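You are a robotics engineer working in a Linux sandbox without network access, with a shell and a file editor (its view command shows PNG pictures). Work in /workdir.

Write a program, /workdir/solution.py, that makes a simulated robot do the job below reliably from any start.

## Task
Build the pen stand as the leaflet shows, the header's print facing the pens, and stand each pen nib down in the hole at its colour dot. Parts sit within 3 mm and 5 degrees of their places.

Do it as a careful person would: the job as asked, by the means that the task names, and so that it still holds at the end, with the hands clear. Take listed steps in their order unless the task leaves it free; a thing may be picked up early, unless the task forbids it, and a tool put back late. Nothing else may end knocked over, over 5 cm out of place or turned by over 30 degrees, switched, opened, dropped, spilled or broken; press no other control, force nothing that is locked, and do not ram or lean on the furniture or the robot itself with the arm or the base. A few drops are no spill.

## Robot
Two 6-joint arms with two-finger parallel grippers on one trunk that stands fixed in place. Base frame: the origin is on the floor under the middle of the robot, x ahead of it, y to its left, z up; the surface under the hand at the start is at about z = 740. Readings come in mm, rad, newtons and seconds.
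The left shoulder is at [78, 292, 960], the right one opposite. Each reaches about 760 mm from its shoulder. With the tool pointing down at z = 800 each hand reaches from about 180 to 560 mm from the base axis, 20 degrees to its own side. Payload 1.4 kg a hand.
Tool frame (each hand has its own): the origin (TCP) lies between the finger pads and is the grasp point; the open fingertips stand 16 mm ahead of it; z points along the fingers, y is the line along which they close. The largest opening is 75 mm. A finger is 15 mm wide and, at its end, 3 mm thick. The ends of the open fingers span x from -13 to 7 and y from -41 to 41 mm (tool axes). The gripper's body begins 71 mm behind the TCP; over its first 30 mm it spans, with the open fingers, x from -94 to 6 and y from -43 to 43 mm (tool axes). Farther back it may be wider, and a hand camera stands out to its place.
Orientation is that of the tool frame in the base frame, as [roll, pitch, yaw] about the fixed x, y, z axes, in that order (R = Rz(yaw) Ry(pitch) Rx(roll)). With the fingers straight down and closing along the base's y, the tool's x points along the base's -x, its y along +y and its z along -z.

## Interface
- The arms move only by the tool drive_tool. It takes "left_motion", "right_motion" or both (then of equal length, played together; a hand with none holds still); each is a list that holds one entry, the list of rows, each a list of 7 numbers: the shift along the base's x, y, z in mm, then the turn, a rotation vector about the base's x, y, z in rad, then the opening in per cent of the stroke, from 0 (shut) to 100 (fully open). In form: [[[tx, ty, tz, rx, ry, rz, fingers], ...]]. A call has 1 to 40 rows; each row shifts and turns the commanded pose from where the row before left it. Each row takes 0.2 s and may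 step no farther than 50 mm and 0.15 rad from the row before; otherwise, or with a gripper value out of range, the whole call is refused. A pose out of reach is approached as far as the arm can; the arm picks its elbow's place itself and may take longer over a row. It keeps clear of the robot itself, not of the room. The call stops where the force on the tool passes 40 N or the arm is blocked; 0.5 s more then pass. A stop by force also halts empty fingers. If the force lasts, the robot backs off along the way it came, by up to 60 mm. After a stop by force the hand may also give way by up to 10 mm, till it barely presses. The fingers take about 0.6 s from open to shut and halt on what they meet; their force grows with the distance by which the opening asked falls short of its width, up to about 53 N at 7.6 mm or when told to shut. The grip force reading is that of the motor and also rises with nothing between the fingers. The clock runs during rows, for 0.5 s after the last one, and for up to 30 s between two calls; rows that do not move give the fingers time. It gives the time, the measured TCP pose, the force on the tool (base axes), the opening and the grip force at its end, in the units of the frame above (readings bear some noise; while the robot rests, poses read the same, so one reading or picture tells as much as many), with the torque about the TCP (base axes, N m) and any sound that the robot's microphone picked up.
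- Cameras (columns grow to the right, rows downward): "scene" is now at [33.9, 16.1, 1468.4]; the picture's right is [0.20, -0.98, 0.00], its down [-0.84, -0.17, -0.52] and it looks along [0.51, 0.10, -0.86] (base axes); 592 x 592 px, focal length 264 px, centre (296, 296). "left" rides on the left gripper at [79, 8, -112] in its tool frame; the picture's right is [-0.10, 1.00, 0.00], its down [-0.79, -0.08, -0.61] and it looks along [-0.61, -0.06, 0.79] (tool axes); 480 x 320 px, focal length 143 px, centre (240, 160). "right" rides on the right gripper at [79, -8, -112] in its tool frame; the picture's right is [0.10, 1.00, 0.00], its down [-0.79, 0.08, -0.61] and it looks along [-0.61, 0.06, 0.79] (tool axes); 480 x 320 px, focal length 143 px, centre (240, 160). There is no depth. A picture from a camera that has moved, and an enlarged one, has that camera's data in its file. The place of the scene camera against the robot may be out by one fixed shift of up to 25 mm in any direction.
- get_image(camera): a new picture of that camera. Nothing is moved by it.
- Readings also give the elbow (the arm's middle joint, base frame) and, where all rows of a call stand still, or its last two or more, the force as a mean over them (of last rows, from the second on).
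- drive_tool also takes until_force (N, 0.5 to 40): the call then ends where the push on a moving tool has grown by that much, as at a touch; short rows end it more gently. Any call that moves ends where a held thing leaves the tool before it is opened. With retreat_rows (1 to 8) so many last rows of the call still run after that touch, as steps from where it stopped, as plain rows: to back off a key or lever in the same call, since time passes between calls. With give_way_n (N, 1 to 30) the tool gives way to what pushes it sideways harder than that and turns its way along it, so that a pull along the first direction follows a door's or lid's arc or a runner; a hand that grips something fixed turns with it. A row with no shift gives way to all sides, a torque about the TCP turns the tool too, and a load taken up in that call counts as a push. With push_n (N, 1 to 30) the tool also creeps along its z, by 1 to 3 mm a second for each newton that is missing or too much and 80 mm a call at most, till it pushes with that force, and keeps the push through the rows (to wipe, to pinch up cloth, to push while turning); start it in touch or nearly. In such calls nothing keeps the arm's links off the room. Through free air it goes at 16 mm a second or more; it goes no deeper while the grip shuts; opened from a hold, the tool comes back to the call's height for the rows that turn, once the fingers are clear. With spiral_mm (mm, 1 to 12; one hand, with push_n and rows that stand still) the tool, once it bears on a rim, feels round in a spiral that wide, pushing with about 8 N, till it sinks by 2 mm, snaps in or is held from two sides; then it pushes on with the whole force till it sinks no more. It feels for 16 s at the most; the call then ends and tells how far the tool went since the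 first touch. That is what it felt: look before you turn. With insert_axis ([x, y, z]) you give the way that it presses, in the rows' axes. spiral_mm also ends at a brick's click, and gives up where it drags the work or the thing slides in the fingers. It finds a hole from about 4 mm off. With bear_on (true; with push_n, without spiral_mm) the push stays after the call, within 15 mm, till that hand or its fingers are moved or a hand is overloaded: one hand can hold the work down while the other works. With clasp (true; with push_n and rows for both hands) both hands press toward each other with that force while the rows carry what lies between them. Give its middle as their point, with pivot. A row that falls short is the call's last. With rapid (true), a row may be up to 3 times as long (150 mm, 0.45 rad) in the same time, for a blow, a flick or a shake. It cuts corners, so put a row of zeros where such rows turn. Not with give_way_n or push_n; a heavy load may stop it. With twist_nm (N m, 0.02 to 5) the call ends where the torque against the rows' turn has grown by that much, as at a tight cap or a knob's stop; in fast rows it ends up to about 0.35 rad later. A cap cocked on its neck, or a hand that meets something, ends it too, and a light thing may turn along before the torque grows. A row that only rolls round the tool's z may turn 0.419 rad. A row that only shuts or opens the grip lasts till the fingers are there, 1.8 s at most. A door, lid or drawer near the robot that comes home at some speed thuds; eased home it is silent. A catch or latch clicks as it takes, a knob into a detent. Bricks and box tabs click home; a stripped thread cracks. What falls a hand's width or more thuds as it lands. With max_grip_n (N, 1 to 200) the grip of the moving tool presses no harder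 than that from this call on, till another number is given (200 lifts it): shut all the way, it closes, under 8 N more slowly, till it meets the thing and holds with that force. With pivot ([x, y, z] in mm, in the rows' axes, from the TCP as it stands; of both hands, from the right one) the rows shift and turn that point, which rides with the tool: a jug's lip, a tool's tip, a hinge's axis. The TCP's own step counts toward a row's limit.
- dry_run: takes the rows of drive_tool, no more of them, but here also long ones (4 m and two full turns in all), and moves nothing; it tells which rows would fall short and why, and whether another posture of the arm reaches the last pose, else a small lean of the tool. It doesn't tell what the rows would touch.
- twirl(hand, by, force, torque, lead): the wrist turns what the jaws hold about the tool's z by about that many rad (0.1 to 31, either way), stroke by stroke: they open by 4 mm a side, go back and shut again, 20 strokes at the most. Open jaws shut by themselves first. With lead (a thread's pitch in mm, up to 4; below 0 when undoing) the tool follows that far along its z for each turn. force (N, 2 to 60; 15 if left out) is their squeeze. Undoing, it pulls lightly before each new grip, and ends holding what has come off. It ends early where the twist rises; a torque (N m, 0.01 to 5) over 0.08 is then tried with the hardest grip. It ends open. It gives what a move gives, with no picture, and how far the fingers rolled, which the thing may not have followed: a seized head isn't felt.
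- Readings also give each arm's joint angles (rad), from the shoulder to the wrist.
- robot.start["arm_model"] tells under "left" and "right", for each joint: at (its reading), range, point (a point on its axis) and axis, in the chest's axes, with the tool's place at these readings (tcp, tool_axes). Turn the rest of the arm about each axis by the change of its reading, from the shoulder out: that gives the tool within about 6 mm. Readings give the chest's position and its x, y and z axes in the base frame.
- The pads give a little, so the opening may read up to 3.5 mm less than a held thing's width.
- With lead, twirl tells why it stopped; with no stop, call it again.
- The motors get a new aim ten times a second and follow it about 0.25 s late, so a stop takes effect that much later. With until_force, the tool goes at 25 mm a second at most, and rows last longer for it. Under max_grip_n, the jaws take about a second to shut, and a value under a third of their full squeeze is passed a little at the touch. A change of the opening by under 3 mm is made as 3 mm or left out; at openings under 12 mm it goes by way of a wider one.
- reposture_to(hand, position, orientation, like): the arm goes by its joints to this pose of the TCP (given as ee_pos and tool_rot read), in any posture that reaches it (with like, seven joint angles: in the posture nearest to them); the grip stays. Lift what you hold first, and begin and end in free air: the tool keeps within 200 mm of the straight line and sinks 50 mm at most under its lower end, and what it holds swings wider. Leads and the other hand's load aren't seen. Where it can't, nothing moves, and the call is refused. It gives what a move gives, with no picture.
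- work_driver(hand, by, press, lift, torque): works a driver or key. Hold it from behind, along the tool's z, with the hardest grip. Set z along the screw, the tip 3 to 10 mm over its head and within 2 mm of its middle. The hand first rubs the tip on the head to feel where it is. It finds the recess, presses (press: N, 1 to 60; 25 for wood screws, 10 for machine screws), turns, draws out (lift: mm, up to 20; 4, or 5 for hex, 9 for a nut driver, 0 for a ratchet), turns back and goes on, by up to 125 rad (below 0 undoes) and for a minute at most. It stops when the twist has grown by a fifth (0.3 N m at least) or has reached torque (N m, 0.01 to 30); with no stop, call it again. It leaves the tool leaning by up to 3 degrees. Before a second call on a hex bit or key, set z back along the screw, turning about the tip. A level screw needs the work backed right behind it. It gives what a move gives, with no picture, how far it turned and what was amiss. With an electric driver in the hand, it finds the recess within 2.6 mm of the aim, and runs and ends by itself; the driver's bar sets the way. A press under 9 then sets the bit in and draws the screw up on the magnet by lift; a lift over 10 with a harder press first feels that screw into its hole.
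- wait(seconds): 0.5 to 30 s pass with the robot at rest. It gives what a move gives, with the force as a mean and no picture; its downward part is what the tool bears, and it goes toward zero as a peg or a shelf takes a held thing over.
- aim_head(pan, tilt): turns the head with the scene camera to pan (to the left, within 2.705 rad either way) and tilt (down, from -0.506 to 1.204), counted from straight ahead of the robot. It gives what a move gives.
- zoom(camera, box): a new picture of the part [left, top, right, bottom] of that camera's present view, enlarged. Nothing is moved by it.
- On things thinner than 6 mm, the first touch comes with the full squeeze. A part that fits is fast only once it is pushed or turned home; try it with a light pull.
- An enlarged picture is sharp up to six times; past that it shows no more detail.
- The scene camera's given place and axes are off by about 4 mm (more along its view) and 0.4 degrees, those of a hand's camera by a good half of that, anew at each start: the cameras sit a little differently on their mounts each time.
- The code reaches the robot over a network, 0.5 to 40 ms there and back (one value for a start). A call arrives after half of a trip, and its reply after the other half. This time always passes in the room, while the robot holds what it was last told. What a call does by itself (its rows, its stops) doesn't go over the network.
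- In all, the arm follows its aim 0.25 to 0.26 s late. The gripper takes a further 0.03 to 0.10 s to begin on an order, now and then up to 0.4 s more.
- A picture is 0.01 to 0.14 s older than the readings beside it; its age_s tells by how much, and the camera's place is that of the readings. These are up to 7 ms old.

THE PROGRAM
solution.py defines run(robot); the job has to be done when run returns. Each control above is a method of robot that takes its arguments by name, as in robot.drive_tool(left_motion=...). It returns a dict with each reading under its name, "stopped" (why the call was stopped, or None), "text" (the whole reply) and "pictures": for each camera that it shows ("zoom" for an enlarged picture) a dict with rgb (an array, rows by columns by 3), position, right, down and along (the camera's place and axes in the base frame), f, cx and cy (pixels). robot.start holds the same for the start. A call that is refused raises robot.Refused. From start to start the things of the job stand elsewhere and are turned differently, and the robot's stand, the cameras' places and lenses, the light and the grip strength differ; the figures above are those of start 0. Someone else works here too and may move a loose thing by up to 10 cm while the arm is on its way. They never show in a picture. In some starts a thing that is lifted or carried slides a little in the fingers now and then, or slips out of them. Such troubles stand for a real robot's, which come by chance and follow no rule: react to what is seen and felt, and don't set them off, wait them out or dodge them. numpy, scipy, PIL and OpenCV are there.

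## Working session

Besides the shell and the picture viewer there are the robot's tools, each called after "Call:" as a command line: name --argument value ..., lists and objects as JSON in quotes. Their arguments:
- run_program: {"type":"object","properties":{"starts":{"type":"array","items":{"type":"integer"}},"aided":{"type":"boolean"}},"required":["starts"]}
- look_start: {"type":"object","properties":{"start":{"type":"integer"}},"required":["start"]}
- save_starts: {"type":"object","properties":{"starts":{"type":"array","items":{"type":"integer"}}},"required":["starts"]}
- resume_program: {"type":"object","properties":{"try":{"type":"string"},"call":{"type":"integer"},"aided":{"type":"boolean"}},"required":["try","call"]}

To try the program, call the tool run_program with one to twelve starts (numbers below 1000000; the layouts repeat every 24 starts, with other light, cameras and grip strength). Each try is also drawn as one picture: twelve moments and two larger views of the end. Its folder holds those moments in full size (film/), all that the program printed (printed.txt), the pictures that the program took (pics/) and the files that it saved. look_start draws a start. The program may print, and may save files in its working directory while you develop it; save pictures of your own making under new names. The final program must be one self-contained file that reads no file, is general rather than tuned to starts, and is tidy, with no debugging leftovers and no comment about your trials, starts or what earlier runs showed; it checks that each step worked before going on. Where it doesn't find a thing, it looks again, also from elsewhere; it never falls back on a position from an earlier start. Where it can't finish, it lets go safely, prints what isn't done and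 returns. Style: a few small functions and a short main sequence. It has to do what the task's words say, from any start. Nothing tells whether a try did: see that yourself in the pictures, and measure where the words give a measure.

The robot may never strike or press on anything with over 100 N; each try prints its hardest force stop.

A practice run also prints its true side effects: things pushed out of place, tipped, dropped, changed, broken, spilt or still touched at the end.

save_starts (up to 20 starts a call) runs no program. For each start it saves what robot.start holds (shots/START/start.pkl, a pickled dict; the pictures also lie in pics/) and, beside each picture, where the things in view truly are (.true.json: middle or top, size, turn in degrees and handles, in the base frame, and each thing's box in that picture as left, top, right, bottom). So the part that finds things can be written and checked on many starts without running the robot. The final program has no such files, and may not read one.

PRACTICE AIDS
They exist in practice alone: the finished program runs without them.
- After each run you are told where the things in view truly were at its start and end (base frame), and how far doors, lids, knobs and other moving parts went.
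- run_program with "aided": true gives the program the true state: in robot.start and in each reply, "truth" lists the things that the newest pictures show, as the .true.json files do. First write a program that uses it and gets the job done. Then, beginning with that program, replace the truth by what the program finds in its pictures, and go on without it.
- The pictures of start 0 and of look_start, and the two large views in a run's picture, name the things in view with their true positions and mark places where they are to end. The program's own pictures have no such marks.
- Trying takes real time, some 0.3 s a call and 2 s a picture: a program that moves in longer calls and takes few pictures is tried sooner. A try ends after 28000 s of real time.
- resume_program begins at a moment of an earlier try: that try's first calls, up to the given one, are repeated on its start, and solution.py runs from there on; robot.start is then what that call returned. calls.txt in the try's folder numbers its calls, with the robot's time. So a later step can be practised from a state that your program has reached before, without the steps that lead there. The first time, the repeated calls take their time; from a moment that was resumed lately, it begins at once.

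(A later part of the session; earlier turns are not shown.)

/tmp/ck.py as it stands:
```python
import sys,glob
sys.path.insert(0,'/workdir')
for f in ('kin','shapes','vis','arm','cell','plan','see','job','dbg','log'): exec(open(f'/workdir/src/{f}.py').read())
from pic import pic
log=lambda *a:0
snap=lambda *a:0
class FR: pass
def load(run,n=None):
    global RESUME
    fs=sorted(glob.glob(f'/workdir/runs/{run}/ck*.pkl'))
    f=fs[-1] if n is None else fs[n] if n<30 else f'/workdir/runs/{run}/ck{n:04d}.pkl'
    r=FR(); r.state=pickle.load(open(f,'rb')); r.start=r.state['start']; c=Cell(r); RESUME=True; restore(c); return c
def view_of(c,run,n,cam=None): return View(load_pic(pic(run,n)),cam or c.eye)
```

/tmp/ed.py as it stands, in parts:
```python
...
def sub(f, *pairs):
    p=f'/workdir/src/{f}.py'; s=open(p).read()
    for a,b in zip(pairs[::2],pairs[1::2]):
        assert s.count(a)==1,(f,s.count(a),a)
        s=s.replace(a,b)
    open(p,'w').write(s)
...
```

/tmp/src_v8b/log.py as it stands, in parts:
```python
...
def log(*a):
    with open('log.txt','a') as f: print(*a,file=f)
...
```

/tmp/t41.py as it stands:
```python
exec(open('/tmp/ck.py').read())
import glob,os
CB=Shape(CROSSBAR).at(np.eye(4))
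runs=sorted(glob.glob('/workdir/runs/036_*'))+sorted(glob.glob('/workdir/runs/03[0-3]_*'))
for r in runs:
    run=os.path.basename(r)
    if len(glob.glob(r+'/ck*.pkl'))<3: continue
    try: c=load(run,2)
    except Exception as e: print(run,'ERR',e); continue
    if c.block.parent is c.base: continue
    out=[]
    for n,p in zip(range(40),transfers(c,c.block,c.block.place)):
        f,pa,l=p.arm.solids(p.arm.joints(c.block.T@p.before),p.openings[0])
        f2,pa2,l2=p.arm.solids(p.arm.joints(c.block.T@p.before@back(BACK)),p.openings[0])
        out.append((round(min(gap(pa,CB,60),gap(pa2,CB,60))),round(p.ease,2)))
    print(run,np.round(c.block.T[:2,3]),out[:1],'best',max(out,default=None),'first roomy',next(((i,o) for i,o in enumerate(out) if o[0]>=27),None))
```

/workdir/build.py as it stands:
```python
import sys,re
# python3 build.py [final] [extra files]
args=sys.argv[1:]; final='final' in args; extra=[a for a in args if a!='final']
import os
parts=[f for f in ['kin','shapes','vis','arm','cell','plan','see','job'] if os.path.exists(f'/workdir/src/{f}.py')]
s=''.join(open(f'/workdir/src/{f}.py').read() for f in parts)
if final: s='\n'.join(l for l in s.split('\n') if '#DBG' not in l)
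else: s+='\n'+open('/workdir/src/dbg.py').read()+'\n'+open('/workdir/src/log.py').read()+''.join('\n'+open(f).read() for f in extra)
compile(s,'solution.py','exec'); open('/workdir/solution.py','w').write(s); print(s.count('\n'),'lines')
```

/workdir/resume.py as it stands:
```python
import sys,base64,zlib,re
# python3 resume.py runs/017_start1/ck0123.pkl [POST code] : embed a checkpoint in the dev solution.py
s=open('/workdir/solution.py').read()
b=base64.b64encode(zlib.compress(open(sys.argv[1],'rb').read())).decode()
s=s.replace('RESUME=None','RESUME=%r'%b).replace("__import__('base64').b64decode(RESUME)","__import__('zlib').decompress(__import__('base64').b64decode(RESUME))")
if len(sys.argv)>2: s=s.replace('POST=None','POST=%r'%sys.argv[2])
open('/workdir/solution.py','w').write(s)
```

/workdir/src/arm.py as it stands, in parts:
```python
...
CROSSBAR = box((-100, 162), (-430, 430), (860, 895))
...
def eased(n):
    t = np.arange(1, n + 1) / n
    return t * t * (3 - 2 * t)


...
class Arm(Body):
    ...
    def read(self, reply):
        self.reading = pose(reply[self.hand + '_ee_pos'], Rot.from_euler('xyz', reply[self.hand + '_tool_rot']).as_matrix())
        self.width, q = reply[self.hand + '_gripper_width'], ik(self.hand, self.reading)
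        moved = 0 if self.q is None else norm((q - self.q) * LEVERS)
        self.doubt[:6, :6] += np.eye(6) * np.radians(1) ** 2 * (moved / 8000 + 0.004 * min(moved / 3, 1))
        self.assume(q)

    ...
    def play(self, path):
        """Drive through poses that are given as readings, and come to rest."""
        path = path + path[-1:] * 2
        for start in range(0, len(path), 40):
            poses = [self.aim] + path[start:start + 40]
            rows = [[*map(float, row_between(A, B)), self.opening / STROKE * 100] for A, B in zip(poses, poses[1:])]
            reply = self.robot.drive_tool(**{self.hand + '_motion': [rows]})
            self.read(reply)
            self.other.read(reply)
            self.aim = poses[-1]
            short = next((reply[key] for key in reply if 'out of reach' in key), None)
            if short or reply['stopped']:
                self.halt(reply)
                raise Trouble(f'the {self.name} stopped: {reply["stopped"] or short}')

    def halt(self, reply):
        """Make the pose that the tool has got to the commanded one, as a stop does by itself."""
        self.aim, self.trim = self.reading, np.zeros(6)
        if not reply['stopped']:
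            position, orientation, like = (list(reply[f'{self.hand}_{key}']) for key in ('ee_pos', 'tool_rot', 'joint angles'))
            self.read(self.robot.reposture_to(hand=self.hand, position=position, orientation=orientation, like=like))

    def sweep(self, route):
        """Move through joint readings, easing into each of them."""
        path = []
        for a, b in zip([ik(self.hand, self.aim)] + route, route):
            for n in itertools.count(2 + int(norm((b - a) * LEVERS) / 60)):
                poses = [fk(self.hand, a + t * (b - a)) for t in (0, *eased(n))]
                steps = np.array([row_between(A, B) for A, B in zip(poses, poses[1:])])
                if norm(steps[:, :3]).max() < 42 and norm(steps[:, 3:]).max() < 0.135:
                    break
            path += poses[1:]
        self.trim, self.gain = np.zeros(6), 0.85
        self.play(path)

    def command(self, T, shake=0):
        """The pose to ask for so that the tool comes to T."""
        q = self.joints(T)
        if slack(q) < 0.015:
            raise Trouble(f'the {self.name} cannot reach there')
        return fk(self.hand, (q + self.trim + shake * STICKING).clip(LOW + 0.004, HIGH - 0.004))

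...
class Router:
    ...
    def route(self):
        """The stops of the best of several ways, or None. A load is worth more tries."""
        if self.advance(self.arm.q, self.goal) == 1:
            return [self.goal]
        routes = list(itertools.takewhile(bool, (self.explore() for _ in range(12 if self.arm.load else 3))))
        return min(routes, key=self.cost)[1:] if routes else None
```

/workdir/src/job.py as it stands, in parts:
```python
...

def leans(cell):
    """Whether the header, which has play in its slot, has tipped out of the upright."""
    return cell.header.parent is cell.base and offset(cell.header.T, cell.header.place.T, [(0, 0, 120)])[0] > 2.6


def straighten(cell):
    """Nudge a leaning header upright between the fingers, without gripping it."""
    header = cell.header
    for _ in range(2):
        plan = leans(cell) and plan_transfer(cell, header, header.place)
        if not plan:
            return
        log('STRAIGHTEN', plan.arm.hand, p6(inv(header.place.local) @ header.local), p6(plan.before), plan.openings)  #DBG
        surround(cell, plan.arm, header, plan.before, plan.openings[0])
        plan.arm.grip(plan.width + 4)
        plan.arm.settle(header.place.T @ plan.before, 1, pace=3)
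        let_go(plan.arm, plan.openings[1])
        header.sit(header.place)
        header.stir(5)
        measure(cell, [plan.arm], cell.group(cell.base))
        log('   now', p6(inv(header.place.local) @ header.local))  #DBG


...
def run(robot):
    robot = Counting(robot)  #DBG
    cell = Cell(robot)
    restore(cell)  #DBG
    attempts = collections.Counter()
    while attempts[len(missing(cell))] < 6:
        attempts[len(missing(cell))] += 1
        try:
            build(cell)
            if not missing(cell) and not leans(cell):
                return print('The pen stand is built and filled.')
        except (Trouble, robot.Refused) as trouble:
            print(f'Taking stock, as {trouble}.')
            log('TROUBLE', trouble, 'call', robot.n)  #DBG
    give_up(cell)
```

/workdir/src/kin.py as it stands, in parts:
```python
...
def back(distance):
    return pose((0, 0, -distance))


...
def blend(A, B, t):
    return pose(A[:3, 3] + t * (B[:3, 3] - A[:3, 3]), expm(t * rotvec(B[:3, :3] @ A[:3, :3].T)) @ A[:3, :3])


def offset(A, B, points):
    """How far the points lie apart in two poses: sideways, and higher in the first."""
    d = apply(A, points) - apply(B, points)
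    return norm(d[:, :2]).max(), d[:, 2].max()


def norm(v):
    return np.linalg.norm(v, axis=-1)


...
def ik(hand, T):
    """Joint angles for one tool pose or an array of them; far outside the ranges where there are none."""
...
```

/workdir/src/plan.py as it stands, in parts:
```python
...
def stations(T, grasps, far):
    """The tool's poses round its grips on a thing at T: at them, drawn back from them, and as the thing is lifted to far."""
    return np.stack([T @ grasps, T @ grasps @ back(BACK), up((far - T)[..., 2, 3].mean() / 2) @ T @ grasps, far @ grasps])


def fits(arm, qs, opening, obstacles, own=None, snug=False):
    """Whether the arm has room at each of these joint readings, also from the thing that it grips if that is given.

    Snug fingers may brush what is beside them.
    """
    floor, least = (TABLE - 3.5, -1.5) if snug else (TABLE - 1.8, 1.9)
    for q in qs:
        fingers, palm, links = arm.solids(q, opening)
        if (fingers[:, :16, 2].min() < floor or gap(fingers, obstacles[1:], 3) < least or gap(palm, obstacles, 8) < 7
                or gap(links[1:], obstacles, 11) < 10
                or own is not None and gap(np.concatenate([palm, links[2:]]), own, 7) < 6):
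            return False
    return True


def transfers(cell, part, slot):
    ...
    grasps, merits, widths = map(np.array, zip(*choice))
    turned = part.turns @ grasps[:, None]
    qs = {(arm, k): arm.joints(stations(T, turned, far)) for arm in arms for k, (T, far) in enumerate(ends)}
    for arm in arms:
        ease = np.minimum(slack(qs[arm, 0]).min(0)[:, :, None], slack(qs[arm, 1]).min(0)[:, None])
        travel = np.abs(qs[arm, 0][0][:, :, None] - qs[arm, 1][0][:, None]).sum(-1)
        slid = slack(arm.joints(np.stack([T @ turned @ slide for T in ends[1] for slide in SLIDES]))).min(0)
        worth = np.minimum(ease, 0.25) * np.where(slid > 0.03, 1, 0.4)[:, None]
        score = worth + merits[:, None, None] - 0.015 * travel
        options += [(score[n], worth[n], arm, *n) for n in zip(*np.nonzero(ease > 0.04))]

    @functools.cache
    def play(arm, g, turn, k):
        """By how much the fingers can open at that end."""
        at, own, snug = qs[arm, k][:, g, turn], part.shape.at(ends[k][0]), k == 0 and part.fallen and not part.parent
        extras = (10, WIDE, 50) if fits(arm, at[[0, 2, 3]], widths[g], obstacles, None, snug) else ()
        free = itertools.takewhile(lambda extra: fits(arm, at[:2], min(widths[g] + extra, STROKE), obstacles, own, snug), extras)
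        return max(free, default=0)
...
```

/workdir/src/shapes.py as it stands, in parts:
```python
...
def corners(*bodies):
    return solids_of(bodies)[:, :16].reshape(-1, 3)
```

```bash
cd /workdir; cp -r src /tmp/src_v9a; cat > /tmp/e1.py <<'EOF'
exec(open('/tmp/ed.py').read())
sub('arm',
"""        self.width, q = reply[self.hand + '_gripper_width'], ik(self.hand, self.reading)
""","""        self.reply, self.width, q = reply, reply[self.hand + '_gripper_width'], ik(self.hand, self.reading)
""",
"""                self.halt(reply)
""","""                self.halt()
""",
"""    def halt(self, reply):
        \"\"\"Make the pose that the tool has got to the commanded one, as a stop does by itself.\"\"\"
        self.aim, self.trim = self.reading, np.zeros(6)
        if not reply['stopped']:
            position, orientation, like = (list(reply[f'{self.hand}_{key}']) for key in ('ee_pos', 'tool_rot', 'joint angles'))
            self.read(self.robot.reposture_to(hand=self.hand, position=position, orientation=orientation, like=like))
""","""    def halt(self):
        \"\"\"Make the pose that the tool has got to the commanded one, as a stop does by itself.\"\"\"
        self.aim, self.trim = self.reading, np.zeros(6)
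        position, orientation, like = (list(self.reply[f'{self.hand}_{key}']) for key in ('ee_pos', 'tool_rot', 'joint angles'))
        if not self.reply['stopped']:
            with contextlib.suppress(self.robot.Refused):
                self.read(self.robot.reposture_to(hand=self.hand, position=position, orientation=orientation, like=like))
""",
"""        \"\"\"Move through joint readings, easing into each of them.\"\"\"
""","""        \"\"\"Move through joint readings, easing into each of them. Rows that the robot has cut short are made up for.\"\"\"
""",
"""        self.play(path)

    def command(""","""        self.play(path)
        log('    swept', self.hand, np.degrees(self.q - route[-1]))  #DBG
        if np.abs(self.q - route[-1]).max() > 0.024:
            log('    RESYNC')  #DBG
            self.halt()
            self.play([blend(self.aim, path[-1], t) for t in eased(3)])

    def command(""")
sub('plan',
"""def fits(arm, qs""","""def cramp(arm, poses):
    \"\"\"By how much a palm in these poses comes too near the crossbar, where the robot holds it back.\"\"\"
    points = (poses[..., :3, :3] @ arm.shape.corners.reshape(-1, 3).T + poses[..., :3, 3:]).swapaxes(-1, -2)
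    nearest = points.clip(CROSSBAR.corners.min(0), CROSSBAR.corners.max(0))
    return np.maximum(28 - norm(points - nearest).min(-1), 0)


def fits(arm, qs""",
"""        score = worth + merits[:, None, None] - 0.015 * travel
""","""        cramped = cramp(arm, stations(ends[0][0], turned, ends[0][1])).max(0)[:, :, None]
        score = worth + merits[:, None, None] - 0.015 * travel - 0.012 * cramped
""")
sub('job',
"""def leans(cell):
    \"\"\"Whether the header, which has play in its slot, has tipped out of the upright.\"\"\"
    return cell.header.parent is cell.base and offset(cell.header.T, cell.header.place.T, [(0, 0, 120)])[0] > 2.6
""","""def lean(cell):
    \"\"\"How far the middle of the header, which has play in its slot, has tipped from its place.\"\"\"
    return offset(cell.header.T, cell.header.place.T, [(0, 0, 120)])[0] if cell.header.parent is cell.base else 0
""",
"plan = leans(cell) and plan_transfer","plan = lean(cell) > 1.8 and plan_transfer",
"and not leans(cell):","and lean(cell) < 2.6:")
EOF
cat /tmp/ed.py; python3 /tmp/e1.py; python3 /tmp/t41.py 2>&1 | sed 's/np.float64//g'
```

```text
import re
def sub(f, *pairs):
    p=f'/workdir/src/{f}.py'; s=open(p).read()
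    for a,b in zip(pairs[::2],pairs[1::2]):
        assert s.count(a)==1,(f,s.count(a),a)
        s=s.replace(a,b)
    open(p,'w').write(s)
def cut(f, start, end, new):
    p=f'/workdir/src/{f}.py'; s=open(p).read()
    i=s.index(start); j=s.index(end,i) if end else len(s)
    open(p,'w').write(s[:i]+new+s[j:])
036_start84 [304. -54.] [(27, (0.17))] best (60, (0.1)) first roomy (0, (27, (0.17)))
036_start85 [278. -28.] [(50, (0.25))] best (60, (0.25)) first roomy (0, (50, (0.25)))
036_start86 [239.  68.] [(25, (0.25))] best (25, (0.25)) first roomy None
036_start87 [292.  61.] [(60, (0.25))] best (60, (0.25)) first roomy (0, (60, (0.25)))
036_start88 [ 274. -128.] [(46, (0.25))] best (53, (0.06)) first roomy (0, (46, (0.25)))
036_start89 [ 220. -160.] [(10, (0.25))] best (10, (0.25)) first roomy None
036_start90 [369. -79.] [(60, (0.25))] best (60, (0.25)) first roomy (0, (60, (0.25)))
036_start91 [270.  64.] [(60, (0.25))] best (60, (0.25)) first roomy (0, (60, (0.25)))
036_start92 [248.  67.] [(28, (0.25))] best (31, (0.25)) first roomy (0, (28, (0.25)))
036_start93 [314.   9.] [(60, (0.25))] best (60, (0.25)) first roomy (0, (60, (0.25)))
036_start94 [253.  68.] [(27, (0.1))] best (33, (0.02)) first roomy (0, (27, (0.1)))
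036_start95 [311.  49.] [(60, (0.25))] best (60, (0.25)) first roomy (0, (60, (0.25)))
031_start12 [305. -34.] [(17, (0.25))] best (60, (0.1)) first roomy (1, (27, (0.17)))
031_start13 [269. -35.] [(37, (0.25))] best (59, (0.04)) first roomy (0, (37, (0.25)))
031_start14 [242.  77.] [(27, (0.25))] best (42, (0.02)) first roomy (0, (27, (0.25)))
031_start15 [292.  56.] [(60, (0.25))] best (60, (0.25)) first roomy (0, (60, (0.25)))
031_start16 [ 266. -122.] [(38, (0.25))] best (60, (0.25)) first roomy (0, (38, (0.25)))
031_start18 [377. -65.] [(60, (0.25))] best (60, (0.25)) first roomy (0, (60, (0.25)))
031_start19 [328.  24.] [(60, (0.25))] best (60, (0.25)) first roomy (0, (60, (0.25)))
031_start20 [246.  63.] [(31, (0.25))] best (60, (0.15)) first roomy (0, (31, (0.25)))
031_start21 [ 295. -287.] [(60, (0.25))] best (60, (0.25)) first roomy (0, (60, (0.25)))
031_start22 [257.  70.] [(28, (0.06))] best (28, (0.06)) first roomy (0, (28, (0.06)))
031_start23 [315.  57.] [(60, (0.25))] best (60, (0.25)) first roomy (0, (60, (0.25)))
032_start10 [242. -43.] [(24, (0.25))] best (24, (0.25)) first roomy None
032_start11 [526.  54.] [(60, (0.21))] best (60, (0.21)) first roomy (0, (60, (0.21)))
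032_start13 [269. -35.] [(41, (0.25))] best (54, (0.25)) first roomy (0, (41, (0.25)))
032_start15 [294.  57.] [(60, (0.25))] best (60, (0.25)) first roomy (0, (60, (0.25)))
032_start17 [ 246. -146.] [(39, (0.25))] best (39, (0.25)) first roomy (0, (39, (0.25)))
032_start2 [333. 184.] [(27, (0.25))] best (50, (0.04)) first roomy (0, (27, (0.25)))
032_start3 [ 327. -100.] [(30, (0.25))] best (30, (0.25)) first roomy (0, (30, (0.25)))
032_start4 [325.  97.] [(60, (0.25))] best (60, (0.25)) first roomy (0, (60, (0.25)))
032_start5 [270. 170.] [(60, (0.25))] best (60, (0.25)) first roomy (0, (60, (0.25)))
032_start6 [520. 345.] [(60, (0.25))] best (60, (0.25)) first roomy (0, (60, (0.25)))
032_start7 [298. -29.] [(60, (0.25))] best (60, (0.25)) first roomy (0, (60, (0.25)))
032_start9 [310. 145.] [(16, (0.25))] best (16, (0.25)) first roomy None
```

```bash
cd /workdir; cat > /tmp/x7.py <<'EOF'
_match=match_pens
def match_pens(cell): raise SystemExit
EOF
python3 build.py /tmp/x7.py; python3 resume.py runs/036_start89/ck0134.pkl
```

```text
2045 lines
```

Call:
resume_program --try "036_start89" --call 134

```text
start 89: the program ran to its end; ended at 624 s after 242 calls; force stops 0; side effects: none; picture: runs/040_start89/film.png
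truly, at the start (base frame, mm): pen stand base middle [441.0, -83.0, 751.0], turned 164.0 degrees; side panel middle [272.0, 164.0, 809.0], turned -14.0 degrees; side panel middle [325.0, 149.0, 809.0], turned 166.0 degrees; header board middle [391.0, 142.0, 871.0], turned -104.0 degrees; step block middle [222.0, -152.0, 763.0], turned -86.0 degrees; three-hole plate middle [319.0, -393.0, 757.0], turned -96.0 degrees; two-hole plate middle [240.0, -384.0, 757.0], turned -96.0 degrees; stick pen middle [517.0, -281.0, 820.0], turned -115.0 degrees; stick pen middle [500.0, -319.0, 820.0], turned -115.0 degrees; stick pen middle [482.0, -357.0, 820.0], turned -115.0 degrees; stick pen middle [465.0, -396.0, 820.0], turned -115.0 degrees; stick pen middle [447.0, -434.0, 820.0], turned -115.0 degrees; slotted block middle [332.0, 156.0, 753.0], turned -104.0 degrees; plate rest middle [279.0, -388.0, 747.0], turned -96.0 degrees; pen block middle [483.0, -356.0, 760.0], turned -115.0 degrees
truly, at the end (base frame, mm): pen stand base middle [441.0, -91.0, 751.0], turned -84.0 degrees; side panel middle [441.0, -172.0, 805.0], turned -84.0 degrees; side panel middle [423.0, -13.0, 805.0], turned -83.0 degrees; header board middle [496.0, -85.0, 867.0], turned -84.0 degrees; step block middle [459.0, -89.0, 779.0], turned -84.0 degrees; three-hole plate middle [403.0, -96.0, 815.0], turned -84.0 degrees; two-hole plate middle [459.0, -90.0, 857.0], turned -84.0 degrees; stick pen middle [517.0, -281.0, 820.0], turned -115.0 degrees; stick pen middle [500.0, -319.0, 820.0], turned -115.0 degrees; stick pen middle [482.0, -357.0, 820.0], turned -115.0 degrees; stick pen middle [465.0, -396.0, 820.0], turned -115.0 degrees; stick pen middle [447.0, -434.0, 820.0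], turned -115.0 degrees; leaflet middle [674.0, -119.0, 873.0], turned -89.0 degrees; pen block middle [483.0, -356.0, 760.0], turned -115.0 degrees; plate rest middle [279.0, -388.0, 747.0], turned -96.0 degrees; slotted block middle [332.0, 156.0, 753.0], turned -104.0 degrees
```

```bash
cd /workdir; grep -n "swept\|RESYNC\|TROUBLE\|SEATED\|PICK\|STRAIGHTEN\|now\|HANDOVER" runs/040_start89/log.txt | cut -c1-150; sed -n '/PICK step/,/SEATED step/p' runs/040_start89/log.txt | grep settle | cut -c1-150
```

```text
2:    swept left [ 0.09  0.29 -0.21 -0.43  0.39  0.23]
4:    swept right [ 0.04  0.08  0.17 -0.53 -0.54 -0.09]
21:PICK step block right 0.25 [  40.     -0.     32.   -179.32    0.     15.69] (np.int64(52), np.int64(92))
23:    swept right [-0.09  0.07 -0.12  0.05 -0.03  0.22]
36:    swept right [ 0.57  2.46 -3.65  2.25  2.66  1.4 ]
37:    RESYNC
40:    swept left [ 0.06 -0.38  0.56  0.    0.23 -0.02]
61:SEATED step block [-0.11  0.02 -0.39 -0.14  0.02 -0.16]
63:PICK header right 0.23 [ -30.      0.    222.   -155.88    0.     90.  ] (np.int64(53), np.int64(53))
65:    swept left [ 0.14 -0.04  0.29 -0.48 -0.19 -0.11]
67:    swept right [ 0.04 -0.79  0.25  0.35  0.18  0.1 ]
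79:    swept right [ 0.15 -0.51  0.73 -0.28  0.41 -0.26]
82:    swept left [-0.23 -0.33  0.22 -0.16 -0.11  0.43]
107:SEATED header [ 0.16 -0.24 -0.12 -2.86  0.07  0.04]
109:STRAIGHTEN left [ 0.16 -0.24 -0.12 -2.86  0.07  0.04] [  0.   0. 222.   0. 120.   0.] (np.int64(53), np.int64(53))
111:    swept right [ 0.23  0.29 -0.25  0.07 -0.08 -0.14]
113:    swept left [ 0.04 -0.43  0.52 -0.61  0.29  0.07]
124:   now [ 0.15  0.24  0.16  2.73  0.05 -0.01]
125:STRAIGHTEN left [ 0.15  0.24  0.16  2.73  0.05 -0.01] [  0.   0. 222.   0. 120.   0.] (np.int64(53), np.int64(53))
127:    swept left [-0.15  0.44 -0.    0.04 -0.23  0.32]
139:   now [ 0.26  0.05  0.03  0.03  0.02 -0.04]
140:PICK front plate right 0.25 [-10.87   0.    12.96 179.83  -0.     7.85] (np.int64(96), np.int64(96))
142:    swept right [-0.13 -0.41  0.08 -0.01  0.03  0.35]
153:    swept left [ 0.34  0.38 -0.21 -0.6  -0.33  0.09]
155:    swept right [ 0.06 -0.27 -0.13  0.21 -0.22 -0.08]
158:    swept left [-0.25 -0.24 -0.12  0.34  0.25 -0.35]
174:SEATED front plate [ 0.3   0.37  0.22  0.12  0.07 -0.16]
176:PICK back plate right 0.25 [ 91.5   0.    6.    0.  180.    0. ] (np.int64(96), np.int64(96))
178:    swept right [ 0.06  0.12 -0.33  0.47  0.27 -0.39]
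189:    swept right [-0.29 -0.33  0.35 -0.21  0.2  -0.43]
192:    swept left [-0.4   0.12  0.46 -0.22 -0.34  0.27]
212:SEATED back plate [ 0.62  0.07 -0.13 -0.32  0.01 -0.16]
    settle right [ 0.06 -1.33 -0.79 -0.2   0.79  0.43] 1.5 [0. 0. 0. 0. 0. 0.]
    settle right [ 0.89 -2.72 -2.63  0.04  1.5   0.47] 4.0 [0. 0. 0. 0. 0. 0.]
    settle right [ 0.14 -2.3  -0.35 -0.13  0.87  0.26] 2.3 [-0.23 -0.39  1.14 -1.41 -1.1  -0.54]
    settle right [-0.34 -2.05 -0.69 -0.16  1.16  0.31] 2.1 [-0.29 -0.78  1.62 -1.72 -1.41 -0.68]
    settle right [ 0.92 -0.74  1.38 -0.39  1.16  0.27] 2.0 [-0.41 -1.04  1.72 -1.72 -1.68 -0.87]
    settle right [ 2.49  3.42  4.75 -0.76  0.47  0.  ] 7.7 [0. 0. 0. 0. 0. 0.]
    settle right [ 0.67  1.07  0.88 -0.14 -0.12  0.13] 1.7 [-0.01 -0.4  -0.37  0.02 -0.16  0.09]
    settle right [ 0.25 -0.99  0.05  0.01  0.15 -0.1 ] 1.1 [ 0.03 -0.38 -0.53  0.1  -0.08  0.08]
    settle right [ 0.53  0.45  0.2  -0.13  0.04  0.2 ] 0.9 [ 0.03 -0.38 -0.53  0.1  -0.08  0.08]
    settle right [-0.15  0.48  0.4  -0.16  0.04  0.03] 0.8 [ 0.04 -0.39 -0.52  0.07 -0.08  0.04]
    settle right [-0.77 -0.39 -0.28  0.1   0.03 -0.13] 1.0 [ 0.03 -0.42 -0.49  0.02 -0.08  0.02]
    settle right [-0.26 -0.08  0.21 -0.08  0.08  0.16] 0.5 [-0.   -0.42 -0.47  0.03 -0.1   0.03]
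```

```bash
cd /workdir; sed -i 's/route\[-1\]).max() > 0.024/route[-1]).max() > 0.02/' src/arm.py; grep -n "> 0.02" src/arm.py; python3 build.py
```

```text
134:        if np.abs(self.q - route[-1]).max() > 0.02:
2042 lines
```

Call:
run_program --starts '[96,97,98,99,100,101,102,103,104,105,106,107]'

```text
start 96: the program ran to its end; ended at 1038 s after 637 calls; force stops 0; side effects: none; picture: runs/041_start96/film.png
truly, at the start (base frame, mm): pen stand base middle [452.0, 101.0, 751.0], turned -83.0 degrees; side panel middle [326.0, 426.0, 809.0], turned -6.0 degrees; side panel middle [380.0, 418.0, 809.0], turned 174.0 degrees; header board middle [446.0, 420.0, 871.0], turned -96.0 degrees; step block middle [299.0, 158.0, 763.0], turned -114.0 degrees; three-hole plate middle [345.0, -119.0, 757.0], turned -96.0 degrees; two-hole plate middle [265.0, -111.0, 757.0], turned -96.0 degrees; stick pen middle [522.0, -119.0, 820.0], turned -113.0 degrees; stick pen middle [506.0, -158.0, 820.0], turned -113.0 degrees; stick pen middle [489.0, -196.0, 820.0], turned -113.0 degrees; stick pen middle [473.0, -235.0, 820.0], turned -113.0 degrees; stick pen middle [457.0, -274.0, 820.0], turned -113.0 degrees; slotted block middle [386.0, 426.0, 753.0], turned -96.0 degrees; pen block middle [490.0, -195.0, 760.0], turned -113.0 degrees; plate rest middle [305.0, -115.0, 747.0], turned -96.0 degrees
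truly, at the end (base frame, mm): pen stand base middle [428.0, 144.0, 751.0], turned -93.0 degrees; side panel middle [415.0, 64.0, 805.0], turned -92.0 degrees; side panel middle [422.0, 224.0, 805.0], turned -92.0 degrees; header board middle [484.0, 141.0, 867.0], turned -93.0 degrees; step block middle [446.0, 143.0, 779.0], turned -93.0 degrees; three-hole plate middle [390.0, 146.0, 815.0], turned -93.0 degrees; two-hole plate middle [446.0, 144.0, 857.0], turned -92.0 degrees; stick pen middle [448.0, 173.0, 858.0], turned -79.0 degrees; stick pen middle [388.0, 100.0, 818.0], turned -78.0 degrees; stick pen middle [392.0, 191.0, 818.0], turned -48.0 degrees; stick pen middle [445.0, 114.0, 858.0], turned -63.0 degrees; stick pen middle [390.0, 145.0, 818.0], turned -63.0 degrees; slotted block middle [385.0, 423.0, 753.0], turned -115.0 degrees
Taking stock, as the left hand stopped: row 14 (row 14: joint 4 at its end (1 is at the shoulder); short by 6.0 mm and 0.087 rad).
The pen stand is built and filled.

start 97: the program ran to its end; ended at 1015 s after 634 calls; force stops 0; side effects: none; picture: runs/041_start97/film.png
truly, at the start (base frame, mm): pen stand base middle [458.0, 37.0, 751.0], turned -44.0 degrees; side panel middle [362.0, 300.0, 809.0], turned -9.0 degrees; side panel middle [416.0, 290.0, 809.0], turned 171.0 degrees; header board middle [482.0, 289.0, 871.0], turned -99.0 degrees; step block middle [287.0, -64.0, 763.0], turned 101.0 degrees; three-hole plate middle [385.0, -282.0, 757.0], turned -91.0 degrees; two-hole plate middle [305.0, -280.0, 757.0], turned -91.0 degrees; stick pen middle [562.0, -133.0, 820.0], turned -105.0 degrees; stick pen middle [551.0, -173.0, 820.0], turned -105.0 degrees; stick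 pen middle [541.0, -214.0, 820.0], turned -105.0 degrees; stick pen middle [530.0, -255.0, 820.0], turned -105.0 degrees; stick pen middle [519.0, -295.0, 820.0], turned -105.0 degrees; plate rest middle [345.0, -281.0, 747.0], turned -91.0 degrees; slotted block middle [422.0, 298.0, 753.0], turned -99.0 degrees; pen block middle [541.0, -212.0, 760.0], turned -105.0 degrees
truly, at the end (base frame, mm): pen stand base middle [398.0, -3.0, 751.0], turned -84.0 degrees; side panel middle [396.0, -84.0, 805.0], turned -85.0 degrees; side panel middle [381.0, 75.0, 805.0], turned -84.0 degrees; header board middle [454.0, 2.0, 867.0], turned -84.0 degrees; step block middle [416.0, -2.0, 779.0], turned 95.0 degrees; three-hole plate middle [360.0, -7.0, 815.0], turned -84.0 degrees; two-hole plate middle [415.0, -2.0, 857.0], turned -85.0 degrees; stick pen middle [411.0, 28.0, 858.0], turned -85.0 degrees; stick pen middle [364.0, -54.0, 818.0], turned -84.0 degrees; stick pen middle [355.0, 39.0, 818.0], turned -70.0 degrees; stick pen middle [419.0, -32.0, 858.0], turned -70.0 degrees; stick pen middle [360.0, -8.0, 818.0], turned -55.0 degrees; plate rest middle [345.0, -281.0, 747.0], turned -91.0 degrees; slotted block middle [422.0, 297.0, 753.0], turned -99.0 degrees; short ruler middle [353.0, 853.0, 842.0], turned 84.0 degrees
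Taking stock, as the base is not where it was.
The pen stand is built and filled.

start 98: the program ran to its end; ended at 998 s after 631 calls; force stops 0; side effects: none; picture: runs/041_start98/film.png
truly, at the start (base frame, mm): pen stand base middle [412.0, -5.0, 751.0], turned -180.0 degrees; side panel middle [302.0, 327.0, 809.0], turned -3.0 degrees; side panel middle [357.0, 322.0, 809.0], turned 177.0 degrees; header board middle [423.0, 327.0, 871.0], turned -93.0 degrees; step block middle [344.0, 173.0, 763.0], turned -3.0 degrees; three-hole plate middle [389.0, -247.0, 757.0], turned -108.0 degrees; two-hole plate middle [313.0, -222.0, 757.0], turned -108.0 degrees; stick pen middle [504.0, -161.0, 820.0], turned -92.0 degrees; stick pen middle [502.0, -203.0, 820.0], turned -92.0 degrees; stick pen middle [500.0, -245.0, 820.0], turned -92.0 degrees; stick pen middle [498.0, -287.0, 820.0], turned -92.0 degrees; stick pen middle [497.0, -329.0, 820.0], turned -92.0 degrees; slotted block middle [362.0, 331.0, 753.0], turned -93.0 degrees; plate rest middle [351.0, -234.0, 747.0], turned -108.0 degrees; pen block middle [500.0, -243.0, 760.0], turned -92.0 degrees
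truly, at the end (base frame, mm): pen stand base middle [406.0, 33.0, 751.0], turned -84.0 degrees; side panel middle [406.0, -47.0, 805.0], turned -84.0 degrees; side panel middle [389.0, 112.0, 805.0], turned -84.0 degrees; header board middle [462.0, 39.0, 867.0], turned -84.0 degrees; step block middle [424.0, 35.0, 779.0], turned -84.0 degrees; three-hole plate middle [368.0, 29.0, 815.0], turned -84.0 degrees; two-hole plate middle [424.0, 35.0, 857.0], turned -84.0 degrees; stick pen middle [421.0, 66.0, 858.0], turned -52.0 degrees; stick pen middle [373.0, -17.0, 818.0], turned -54.0 degrees; stick pen middle [363.0, 75.0, 818.0], turned -39.0 degrees; stick pen middle [427.0, 5.0, 858.0], turned -39.0 degrees; stick pen middle [368.0, 29.0, 818.0], turned -39.0 degrees; slotted block middle [364.0, 331.0, 753.0], turned -74.0 degrees; plate rest middle [351.0, -234.0, 747.0], turned -108.0 degrees
The pen stand is built and filled.

start 99: the program ran to its end; ended at 1098 s after 675 calls; force stops 0; side effects: none; picture: runs/041_start99/film.png
truly, at the start (base frame, mm): pen stand base middle [496.0, 68.0, 751.0], turned 180.0 degrees; side panel middle [301.0, 269.0, 809.0], turned 9.0 degrees; side panel middle [356.0, 275.0, 809.0], turned -171.0 degrees; header board middle [419.0, 294.0, 871.0], turned -81.0 degrees; step block middle [335.0, -100.0, 763.0], turned -179.0 degrees; three-hole plate middle [392.0, -257.0, 757.0], turned -79.0 degrees; two-hole plate middle [314.0, -272.0, 757.0], turned -79.0 degrees; stick pen middle [553.0, -204.0, 820.0], turned -103.0 degrees; stick pen middle [544.0, -245.0, 820.0], turned -103.0 degrees; stick pen middle [534.0, -286.0, 820.0], turned -103.0 degrees; stick pen middle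 [524.0, -327.0, 820.0], turned -103.0 degrees; stick pen middle [514.0, -368.0, 820.0], turned -103.0 degrees; plate rest middle [353.0, -264.0, 747.0], turned -79.0 degrees; slotted block middle [360.0, 285.0, 753.0], turned -81.0 degrees; pen block middle [534.0, -284.0, 760.0], turned -103.0 degrees
truly, at the end (base frame, mm): pen stand base middle [485.0, 50.0, 751.0], turned -84.0 degrees; side panel middle [484.0, -31.0, 805.0], turned -84.0 degrees; side panel middle [468.0, 128.0, 805.0], turned -84.0 degrees; header board middle [541.0, 56.0, 867.0], turned -84.0 degrees; step block middle [503.0, 52.0, 779.0], turned 96.0 degrees; three-hole plate middle [447.0, 45.0, 815.0], turned -84.0 degrees; two-hole plate middle [502.0, 51.0, 857.0], turned -84.0 degrees; stick pen middle [499.0, 81.0, 858.0], turned -71.0 degrees; stick pen middle [452.0, -1.0, 818.0], turned -69.0 degrees; stick pen middle [441.0, 91.0, 818.0], turned -54.0 degrees; stick pen middle [506.0, 22.0, 858.0], turned -54.0 degrees; stick pen middle [447.0, 45.0, 818.0], turned -54.0 degrees; slotted block middle [360.0, 285.0, 753.0], turned -81.0 degrees; plate rest middle [353.0, -264.0, 747.0], turned -79.0 degrees
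The pen stand is built and filled.

start 100: the program ran to its end; ended at 1045 s after 652 calls; force stops 0; side effects: none; picture: runs/041_start100/film.png
truly, at the start (base frame, mm): pen stand base middle [504.0, -13.0, 751.0], turned 77.0 degrees; side panel middle [406.0, 282.0, 809.0], turned 20.0 degrees; side panel middle [459.0, 298.0, 809.0], turned -160.0 degrees; header board middle [518.0, 329.0, 871.0], turned -70.0 degrees; step block middle [334.0, 91.0, 763.0], turned 94.0 degrees; three-hole plate middle [400.0, -233.0, 757.0], turned -88.0 degrees; two-hole plate middle [320.0, -236.0, 757.0], turned -88.0 degrees; stick pen middle [490.0, -204.0, 820.0], turned -92.0 degrees; stick pen middle [489.0, -246.0, 820.0], turned -92.0 degrees; stick pen middle [488.0, -288.0, 820.0], turned -92.0 degrees; stick pen middle [486.0, -330.0, 820.0], turned -92.0 degrees; stick pen middle [485.0, -372.0, 820.0], turned -92.0 degrees; plate rest middle [360.0, -234.0, 747.0], turned -88.0 degrees; slotted block middle [461.0, 308.0, 753.0], turned -70.0 degrees; pen block middle [487.0, -286.0, 760.0], turned -92.0 degrees
truly, at the end (base frame, mm): pen stand base middle [452.0, 82.0, 751.0], turned -93.0 degrees; side panel middle [439.0, 2.0, 805.0], turned -93.0 degrees; side panel middle [447.0, 162.0, 805.0], turned -93.0 degrees; header board middle [508.0, 79.0, 867.0], turned -93.0 degrees; step block middle [470.0, 81.0, 779.0], turned 87.0 degrees; three-hole plate middle [414.0, 84.0, 815.0], turned -93.0 degrees; two-hole plate middle [471.0, 80.0, 857.0], turned -93.0 degrees; stick pen middle [472.0, 110.0, 858.0], turned -34.0 degrees; stick pen middle [412.0, 38.0, 818.0], turned -48.0 degrees; stick pen middle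 [418.0, 130.0, 818.0], turned -48.0 degrees; stick pen middle [470.0, 50.0, 858.0], turned -48.0 degrees; stick pen middle [415.0, 84.0, 818.0], turned -33.0 degrees; plate rest middle [360.0, -235.0, 747.0], turned -88.0 degrees; slotted block middle [461.0, 309.0, 753.0], turned -70.0 degrees; pen block middle [487.0, -287.0, 760.0], turned -92.0 degrees
Taking stock, as the base is not where it was.
Taking stock, as the rack cannot be slid to where it is needed.
The pen stand is built and filled.

start 101: the program ran to its end; ended at 1153 s after 712 calls; force stops 0; side effects: none; picture: runs/041_start101/film.png
truly, at the start (base frame, mm): pen stand base middle [487.0, -47.0, 751.0], turned -70.0 degrees; side panel middle [424.0, 179.0, 809.0], turned 33.0 degrees; side panel middle [472.0, 208.0, 809.0], turned -147.0 degrees; header board middle [522.0, 251.0, 871.0], turned -57.0 degrees; step block middle [303.0, -5.0, 763.0], turned 140.0 degrees; three-hole plate middle [398.0, -358.0, 757.0], turned -87.0 degrees; two-hole plate middle [318.0, -363.0, 757.0], turned -87.0 degrees; stick pen middle [569.0, -308.0, 820.0], turned -104.0 degrees; stick pen middle [559.0, -349.0, 820.0], turned -104.0 degrees; stick pen middle [549.0, -390.0, 820.0], turned -104.0 degrees; stick pen middle [538.0, -431.0, 820.0], turned -104.0 degrees; stick pen middle [528.0, -471.0, 820.0], turned -104.0 degrees; plate rest middle [358.0, -361.0, 747.0], turned -87.0 degrees; slotted block middle [471.0, 218.0, 753.0], turned -57.0 degrees; pen block middle [549.0, -388.0, 760.0], turned -104.0 degrees
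truly, at the end (base frame, mm): pen stand base middle [326.0, -35.0, 751.0], turned -75.0 degrees; side panel middle [339.0, -115.0, 805.0], turned -75.0 degrees; side panel middle [297.0, 39.0, 805.0], turned -75.0 degrees; header board middle [380.0, -21.0, 867.0], turned -75.0 degrees; step block middle [344.0, -31.0, 779.0], turned -75.0 degrees; three-hole plate middle [290.0, -45.0, 815.0], turned -75.0 degrees; two-hole plate middle [344.0, -31.0, 857.0], turned -75.0 degrees; stick pen middle [336.0, -3.0, 858.0], turned -61.0 degrees; stick pen middle [303.0, -89.0, 818.0], turned -60.0 degrees; stick pen middle [279.0, -1.0, 818.0], turned -30.0 degrees; stick pen middle [352.0, -60.0, 858.0], turned -45.0 degrees; stick pen middle [290.0, -45.0, 818.0], turned -30.0 degrees; plate rest middle [358.0, -361.0, 747.0], turned -87.0 degrees; short ruler middle [353.0, 753.0, 842.0], turned 84.0 degrees; long ruler middle [458.0, 737.0, 867.0], turned -96.0 degrees; violet ruler middle [363.0, 842.0, 848.0], turned -96.0 degrees
Taking stock, as the left hand stopped: stopped in row 5 (left hand): the held thing left the tool; the commanded pose is now the measured one.
The pen stand is built and filled.

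start 102: the program ran to its end; ended at 1183 s after 689 calls; force stops 0; side effects: none; picture: runs/041_start102/film.png
truly, at the start (base frame, mm): pen stand base middle [290.0, 200.0, 751.0], turned 1.0 degrees; side panel middle [268.0, 411.0, 809.0], turned 5.0 degrees; side panel middle [323.0, 413.0, 809.0], turned -175.0 degrees; header board middle [387.0, 427.0, 871.0], turned -85.0 degrees; step block middle [376.0, 44.0, 763.0], turned 70.0 degrees; three-hole plate middle [356.0, -139.0, 757.0], turned -88.0 degrees; two-hole plate middle [276.0, -142.0, 757.0], turned -88.0 degrees; stick pen middle [476.0, -85.0, 820.0], turned -89.0 degrees; stick pen middle [477.0, -127.0, 820.0], turned -89.0 degrees; stick pen middle [477.0, -169.0, 820.0], turned -89.0 degrees; stick pen middle [478.0, -211.0, 820.0], turned -89.0 degrees; stick pen middle [479.0, -253.0, 820.0], turned -89.0 degrees; pen block middle [477.0, -168.0, 760.0], turned -89.0 degrees; plate rest middle [316.0, -141.0, 747.0], turned -88.0 degrees; slotted block middle [327.0, 423.0, 753.0], turned -85.0 degrees; leaflet middle [659.0, 15.0, 873.0], turned -98.0 degrees
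truly, at the end (base frame, mm): pen stand base middle [421.0, 147.0, 751.0], turned -84.0 degrees; side panel middle [421.0, 66.0, 805.0], turned -84.0 degrees; side panel middle [404.0, 225.0, 805.0], turned -84.0 degrees; header board middle [477.0, 153.0, 867.0], turned -84.0 degrees; step block middle [440.0, 149.0, 779.0], turned 96.0 degrees; three-hole plate middle [383.0, 142.0, 815.0], turned -84.0 degrees; two-hole plate middle [439.0, 149.0, 857.0], turned -84.0 degrees; stick pen middle [436.0, 179.0, 858.0], turned -55.0 degrees; stick pen middle [389.0, 96.0, 818.0], turned -54.0 degrees; stick pen middle [378.0, 188.0, 818.0], turned -39.0 degrees; stick pen middle [441.0, 119.0, 858.0], turned -54.0 degrees; stick pen middle [383.0, 142.0, 818.0], turned -39.0 degrees; slotted block middle [327.0, 422.0, 753.0], turned -104.0 degrees
The pen stand is built and filled.

start 103: the program ran to its end; ended at 994 s after 604 calls; force stops 0; side effects: none; picture: runs/041_start103/film.png
truly, at the start (base frame, mm): pen stand base middle [462.0, 41.0, 751.0], turned 82.0 degrees; side panel middle [455.0, 262.0, 809.0], turned 8.0 degrees; side panel middle [510.0, 267.0, 809.0], turned -172.0 degrees; header board middle [574.0, 285.0, 871.0], turned -82.0 degrees; step block middle [304.0, -26.0, 763.0], turned -73.0 degrees; three-hole plate middle [415.0, -290.0, 757.0], turned -76.0 degrees; two-hole plate middle [337.0, -309.0, 757.0], turned -76.0 degrees; stick pen middle [528.0, -174.0, 820.0], turned -94.0 degrees; stick pen middle [525.0, -216.0, 820.0], turned -94.0 degrees; stick pen middle [522.0, -258.0, 820.0], turned -94.0 degrees; stick pen middle [520.0, -300.0, 820.0], turned -94.0 degrees; stick pen middle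 [517.0, -342.0, 820.0], turned -94.0 degrees; plate rest middle [376.0, -300.0, 747.0], turned -76.0 degrees; pen block middle [522.0, -256.0, 760.0], turned -94.0 degrees; slotted block middle [514.0, 277.0, 753.0], turned -82.0 degrees
truly, at the end (base frame, mm): pen stand base middle [417.0, 23.0, 751.0], turned -85.0 degrees; side panel middle [416.0, -58.0, 805.0], turned -85.0 degrees; side panel middle [401.0, 101.0, 805.0], turned -85.0 degrees; header board middle [472.0, 28.0, 867.0], turned -85.0 degrees; step block middle [435.0, 24.0, 779.0], turned -85.0 degrees; three-hole plate middle [380.0, 19.0, 815.0], turned -85.0 degrees; two-hole plate middle [435.0, 24.0, 857.0], turned -85.0 degrees; stick pen middle [433.0, 53.0, 858.0], turned -54.0 degrees; stick pen middle [384.0, -27.0, 818.0], turned -55.0 degrees; stick pen middle [376.0, 64.0, 818.0], turned -55.0 degrees; stick pen middle [437.0, -6.0, 858.0], turned -53.0 degrees; stick pen middle [380.0, 19.0, 818.0], turned -40.0 degrees; plate rest middle [376.0, -300.0, 747.0], turned -76.0 degrees
The pen stand is built and filled.

start 104: the program ran to its end; ended at 982 s after 626 calls; force stops 0; side effects: none; picture: runs/041_start104/film.png
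truly, at the start (base frame, mm): pen stand base middle [508.0, 53.0, 751.0], turned 70.0 degrees; side panel middle [421.0, 319.0, 809.0], turned -12.0 degrees; side panel middle [475.0, 306.0, 809.0], turned 168.0 degrees; header board middle [541.0, 301.0, 871.0], turned -102.0 degrees; step block middle [301.0, 231.0, 763.0], turned 69.0 degrees; three-hole plate middle [402.0, -247.0, 757.0], turned -117.0 degrees; two-hole plate middle [331.0, -211.0, 757.0], turned -117.0 degrees; stick pen middle [580.0, -150.0, 820.0], turned -103.0 degrees; stick pen middle [571.0, -191.0, 820.0], turned -103.0 degrees; stick pen middle [561.0, -232.0, 820.0], turned -103.0 degrees; stick pen middle [552.0, -273.0, 820.0], turned -103.0 degrees; stick pen middle [542.0, -314.0, 820.0], turned -103.0 degrees; plate rest middle [367.0, -229.0, 747.0], turned -117.0 degrees; slotted block middle [482.0, 314.0, 753.0], turned -102.0 degrees
truly, at the end (base frame, mm): pen stand base middle [393.0, 55.0, 751.0], turned -93.0 degrees; side panel middle [380.0, -24.0, 805.0], turned -93.0 degrees; side panel middle [389.0, 136.0, 805.0], turned -93.0 degrees; header board middle [449.0, 52.0, 867.0], turned -93.0 degrees; step block middle [412.0, 54.0, 779.0], turned 87.0 degrees; three-hole plate middle [355.0, 57.0, 815.0], turned -93.0 degrees; two-hole plate middle [412.0, 54.0, 857.0], turned -93.0 degrees; stick pen middle [414.0, 84.0, 858.0], turned -64.0 degrees; stick pen middle [353.0, 11.0, 818.0], turned -64.0 degrees; stick pen middle [358.0, 103.0, 818.0], turned -49.0 degrees; stick pen middle [410.0, 25.0, 858.0], turned -64.0 degrees; stick pen middle [355.0, 57.0, 818.0], turned -49.0 degrees; plate rest middle [367.0, -229.0, 747.0], turned -117.0 degrees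; slotted block middle [478.0, 307.0, 753.0], turned -102.0 degrees
The pen stand is built and filled.

start 105: the program ran to its end; ended at 1088 s after 682 calls; force stops 0; side effects: none; picture: runs/041_start105/film.png
truly, at the start (base frame, mm): pen stand base middle [506.0, 41.0, 751.0], turned -116.0 degrees; side panel middle [402.0, 345.0, 809.0], turned 10.0 degrees; side panel middle [457.0, 352.0, 809.0], turned -170.0 degrees; header board middle [520.0, 372.0, 871.0], turned -80.0 degrees; step block middle [315.0, 142.0, 763.0], turned -12.0 degrees; three-hole plate middle [399.0, -250.0, 757.0], turned -97.0 degrees; two-hole plate middle [320.0, -240.0, 757.0], turned -97.0 degrees; stick pen middle [521.0, -139.0, 820.0], turned -100.0 degrees; stick pen middle [514.0, -180.0, 820.0], turned -100.0 degrees; stick pen middle [507.0, -221.0, 820.0], turned -100.0 degrees; stick pen middle [500.0, -263.0, 820.0], turned -100.0 degrees; stick pen middle [493.0, -304.0, 820.0], turned -100.0 degrees; plate rest middle [359.0, -245.0, 747.0], turned -97.0 degrees; slotted block middle [460.0, 362.0, 753.0], turned -80.0 degrees; pen block middle [507.0, -220.0, 760.0], turned -100.0 degrees
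truly, at the end (base frame, mm): pen stand base middle [472.0, 83.0, 751.0], turned -84.0 degrees; side panel middle [471.0, 2.0, 805.0], turned -84.0 degrees; side panel middle [454.0, 161.0, 805.0], turned -84.0 degrees; header board middle [527.0, 88.0, 867.0], turned -84.0 degrees; step block middle [490.0, 84.0, 779.0], turned -84.0 degrees; three-hole plate middle [434.0, 79.0, 815.0], turned -84.0 degrees; two-hole plate middle [490.0, 84.0, 857.0], turned -84.0 degrees; stick pen middle [487.0, 114.0, 858.0], turned -69.0 degrees; stick pen middle [438.0, 34.0, 818.0], turned -69.0 degrees; stick pen middle [428.0, 125.0, 818.0], turned -54.0 degrees; stick pen middle [492.0, 54.0, 858.0], turned -55.0 degrees; stick pen middle [434.0, 79.0, 818.0], turned -54.0 degrees; plate rest middle [360.0, -245.0, 747.0], turned -97.0 degrees; slotted block middle [461.0, 363.0, 753.0], turned -61.0 degrees
The pen stand is built and filled.

start 106: the program ran to its end; ended at 916 s after 582 calls; force stops 0; side effects: none; picture: runs/041_start106/film.png
truly, at the start (base frame, mm): pen stand base middle [418.0, -3.0, 751.0], turned -158.0 degrees; side panel middle [289.0, 285.0, 809.0], turned -16.0 degrees; side panel middle [341.0, 267.0, 809.0], turned 164.0 degrees; header board middle [406.0, 257.0, 871.0], turned -106.0 degrees; step block middle [239.0, -42.0, 763.0], turned 113.0 degrees; three-hole plate middle [355.0, -290.0, 757.0], turned -99.0 degrees; two-hole plate middle [275.0, -277.0, 757.0], turned -99.0 degrees; stick pen middle [457.0, -267.0, 820.0], turned -74.0 degrees; stick pen middle [469.0, -308.0, 820.0], turned -74.0 degrees; stick pen middle [480.0, -348.0, 820.0], turned -74.0 degrees; stick pen middle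 [492.0, -388.0, 820.0], turned -74.0 degrees; stick pen middle [503.0, -429.0, 820.0], turned -74.0 degrees; slotted block middle [348.0, 274.0, 753.0], turned -106.0 degrees; plate rest middle [315.0, -284.0, 747.0], turned -99.0 degrees; pen block middle [480.0, -346.0, 760.0], turned -74.0 degrees
truly, at the end (base frame, mm): pen stand base middle [409.0, -2.0, 751.0], turned -84.0 degrees; side panel middle [409.0, -83.0, 805.0], turned -84.0 degrees; side panel middle [392.0, 77.0, 805.0], turned -84.0 degrees; header board middle [465.0, 4.0, 867.0], turned -84.0 degrees; step block middle [427.0, 0.0, 779.0], turned 96.0 degrees; three-hole plate middle [371.0, -6.0, 815.0], turned -84.0 degrees; two-hole plate middle [427.0, -1.0, 857.0], turned -84.0 degrees; stick pen middle [423.0, 29.0, 858.0], turned -24.0 degrees; stick pen middle [376.0, -51.0, 818.0], turned -39.0 degrees; stick pen middle [367.0, 40.0, 818.0], turned -9.0 degrees; stick pen middle [430.0, -30.0, 858.0], turned -24.0 degrees; stick pen middle [371.0, -5.0, 818.0], turned -9.0 degrees; plate rest middle [315.0, -284.0, 747.0], turned -99.0 degrees; slotted block middle [348.0, 274.0, 753.0], turned -106.0 degrees; long ruler middle [408.0, 787.0, 867.0], turned -96.0 degrees; pen block middle [479.0, -347.0, 760.0], turned -74.0 degrees
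Taking stock, as the step block is not where it was.
The pen stand is built and filled.

start 107: the program ran to its end; ended at 906 s after 542 calls; force stops 0; side effects: none; picture: runs/041_start107/film.png
truly, at the start (base frame, mm): pen stand base middle [366.0, 75.0, 751.0], turned -21.0 degrees; side panel middle [278.0, 358.0, 809.0], turned 1.0 degrees; side panel middle [333.0, 357.0, 809.0], turned -179.0 degrees; header board middle [399.0, 368.0, 871.0], turned -89.0 degrees; step block middle [530.0, 47.0, 763.0], turned -94.0 degrees; three-hole plate middle [341.0, -184.0, 757.0], turned -95.0 degrees; two-hole plate middle [261.0, -177.0, 757.0], turned -95.0 degrees; stick pen middle [469.0, -120.0, 820.0], turned -78.0 degrees; stick pen middle [477.0, -161.0, 820.0], turned -78.0 degrees; stick pen middle [486.0, -202.0, 820.0], turned -78.0 degrees; stick pen middle [494.0, -243.0, 820.0], turned -78.0 degrees; stick pen middle [503.0, -284.0, 820.0], turned -78.0 degrees; slotted block middle [338.0, 366.0, 753.0], turned -89.0 degrees; plate rest middle [301.0, -181.0, 747.0], turned -95.0 degrees; pen block middle [485.0, -200.0, 760.0], turned -78.0 degrees
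truly, at the end (base frame, mm): pen stand base middle [408.0, 106.0, 751.0], turned -84.0 degrees; side panel middle [408.0, 26.0, 805.0], turned -84.0 degrees; side panel middle [391.0, 185.0, 805.0], turned -84.0 degrees; header board middle [464.0, 112.0, 867.0], turned -84.0 degrees; step block middle [426.0, 108.0, 779.0], turned -84.0 degrees; three-hole plate middle [370.0, 102.0, 815.0], turned -84.0 degrees; two-hole plate middle [426.0, 108.0, 857.0], turned -84.0 degrees; stick pen middle [422.0, 138.0, 858.0], turned -54.0 degrees; stick pen middle [376.0, 56.0, 818.0], turned -39.0 degrees; stick pen middle [366.0, 147.0, 818.0], turned -24.0 degrees; stick pen middle [428.0, 78.0, 858.0], turned -39.0 degrees; stick pen middle [371.0, 101.0, 818.0], turned -25.0 degrees; slotted block middle [338.0, 365.0, 753.0], turned -89.0 degrees; plate rest middle [301.0, -181.0, 747.0], turned -95.0 degrees
The pen stand is built and filled.
```

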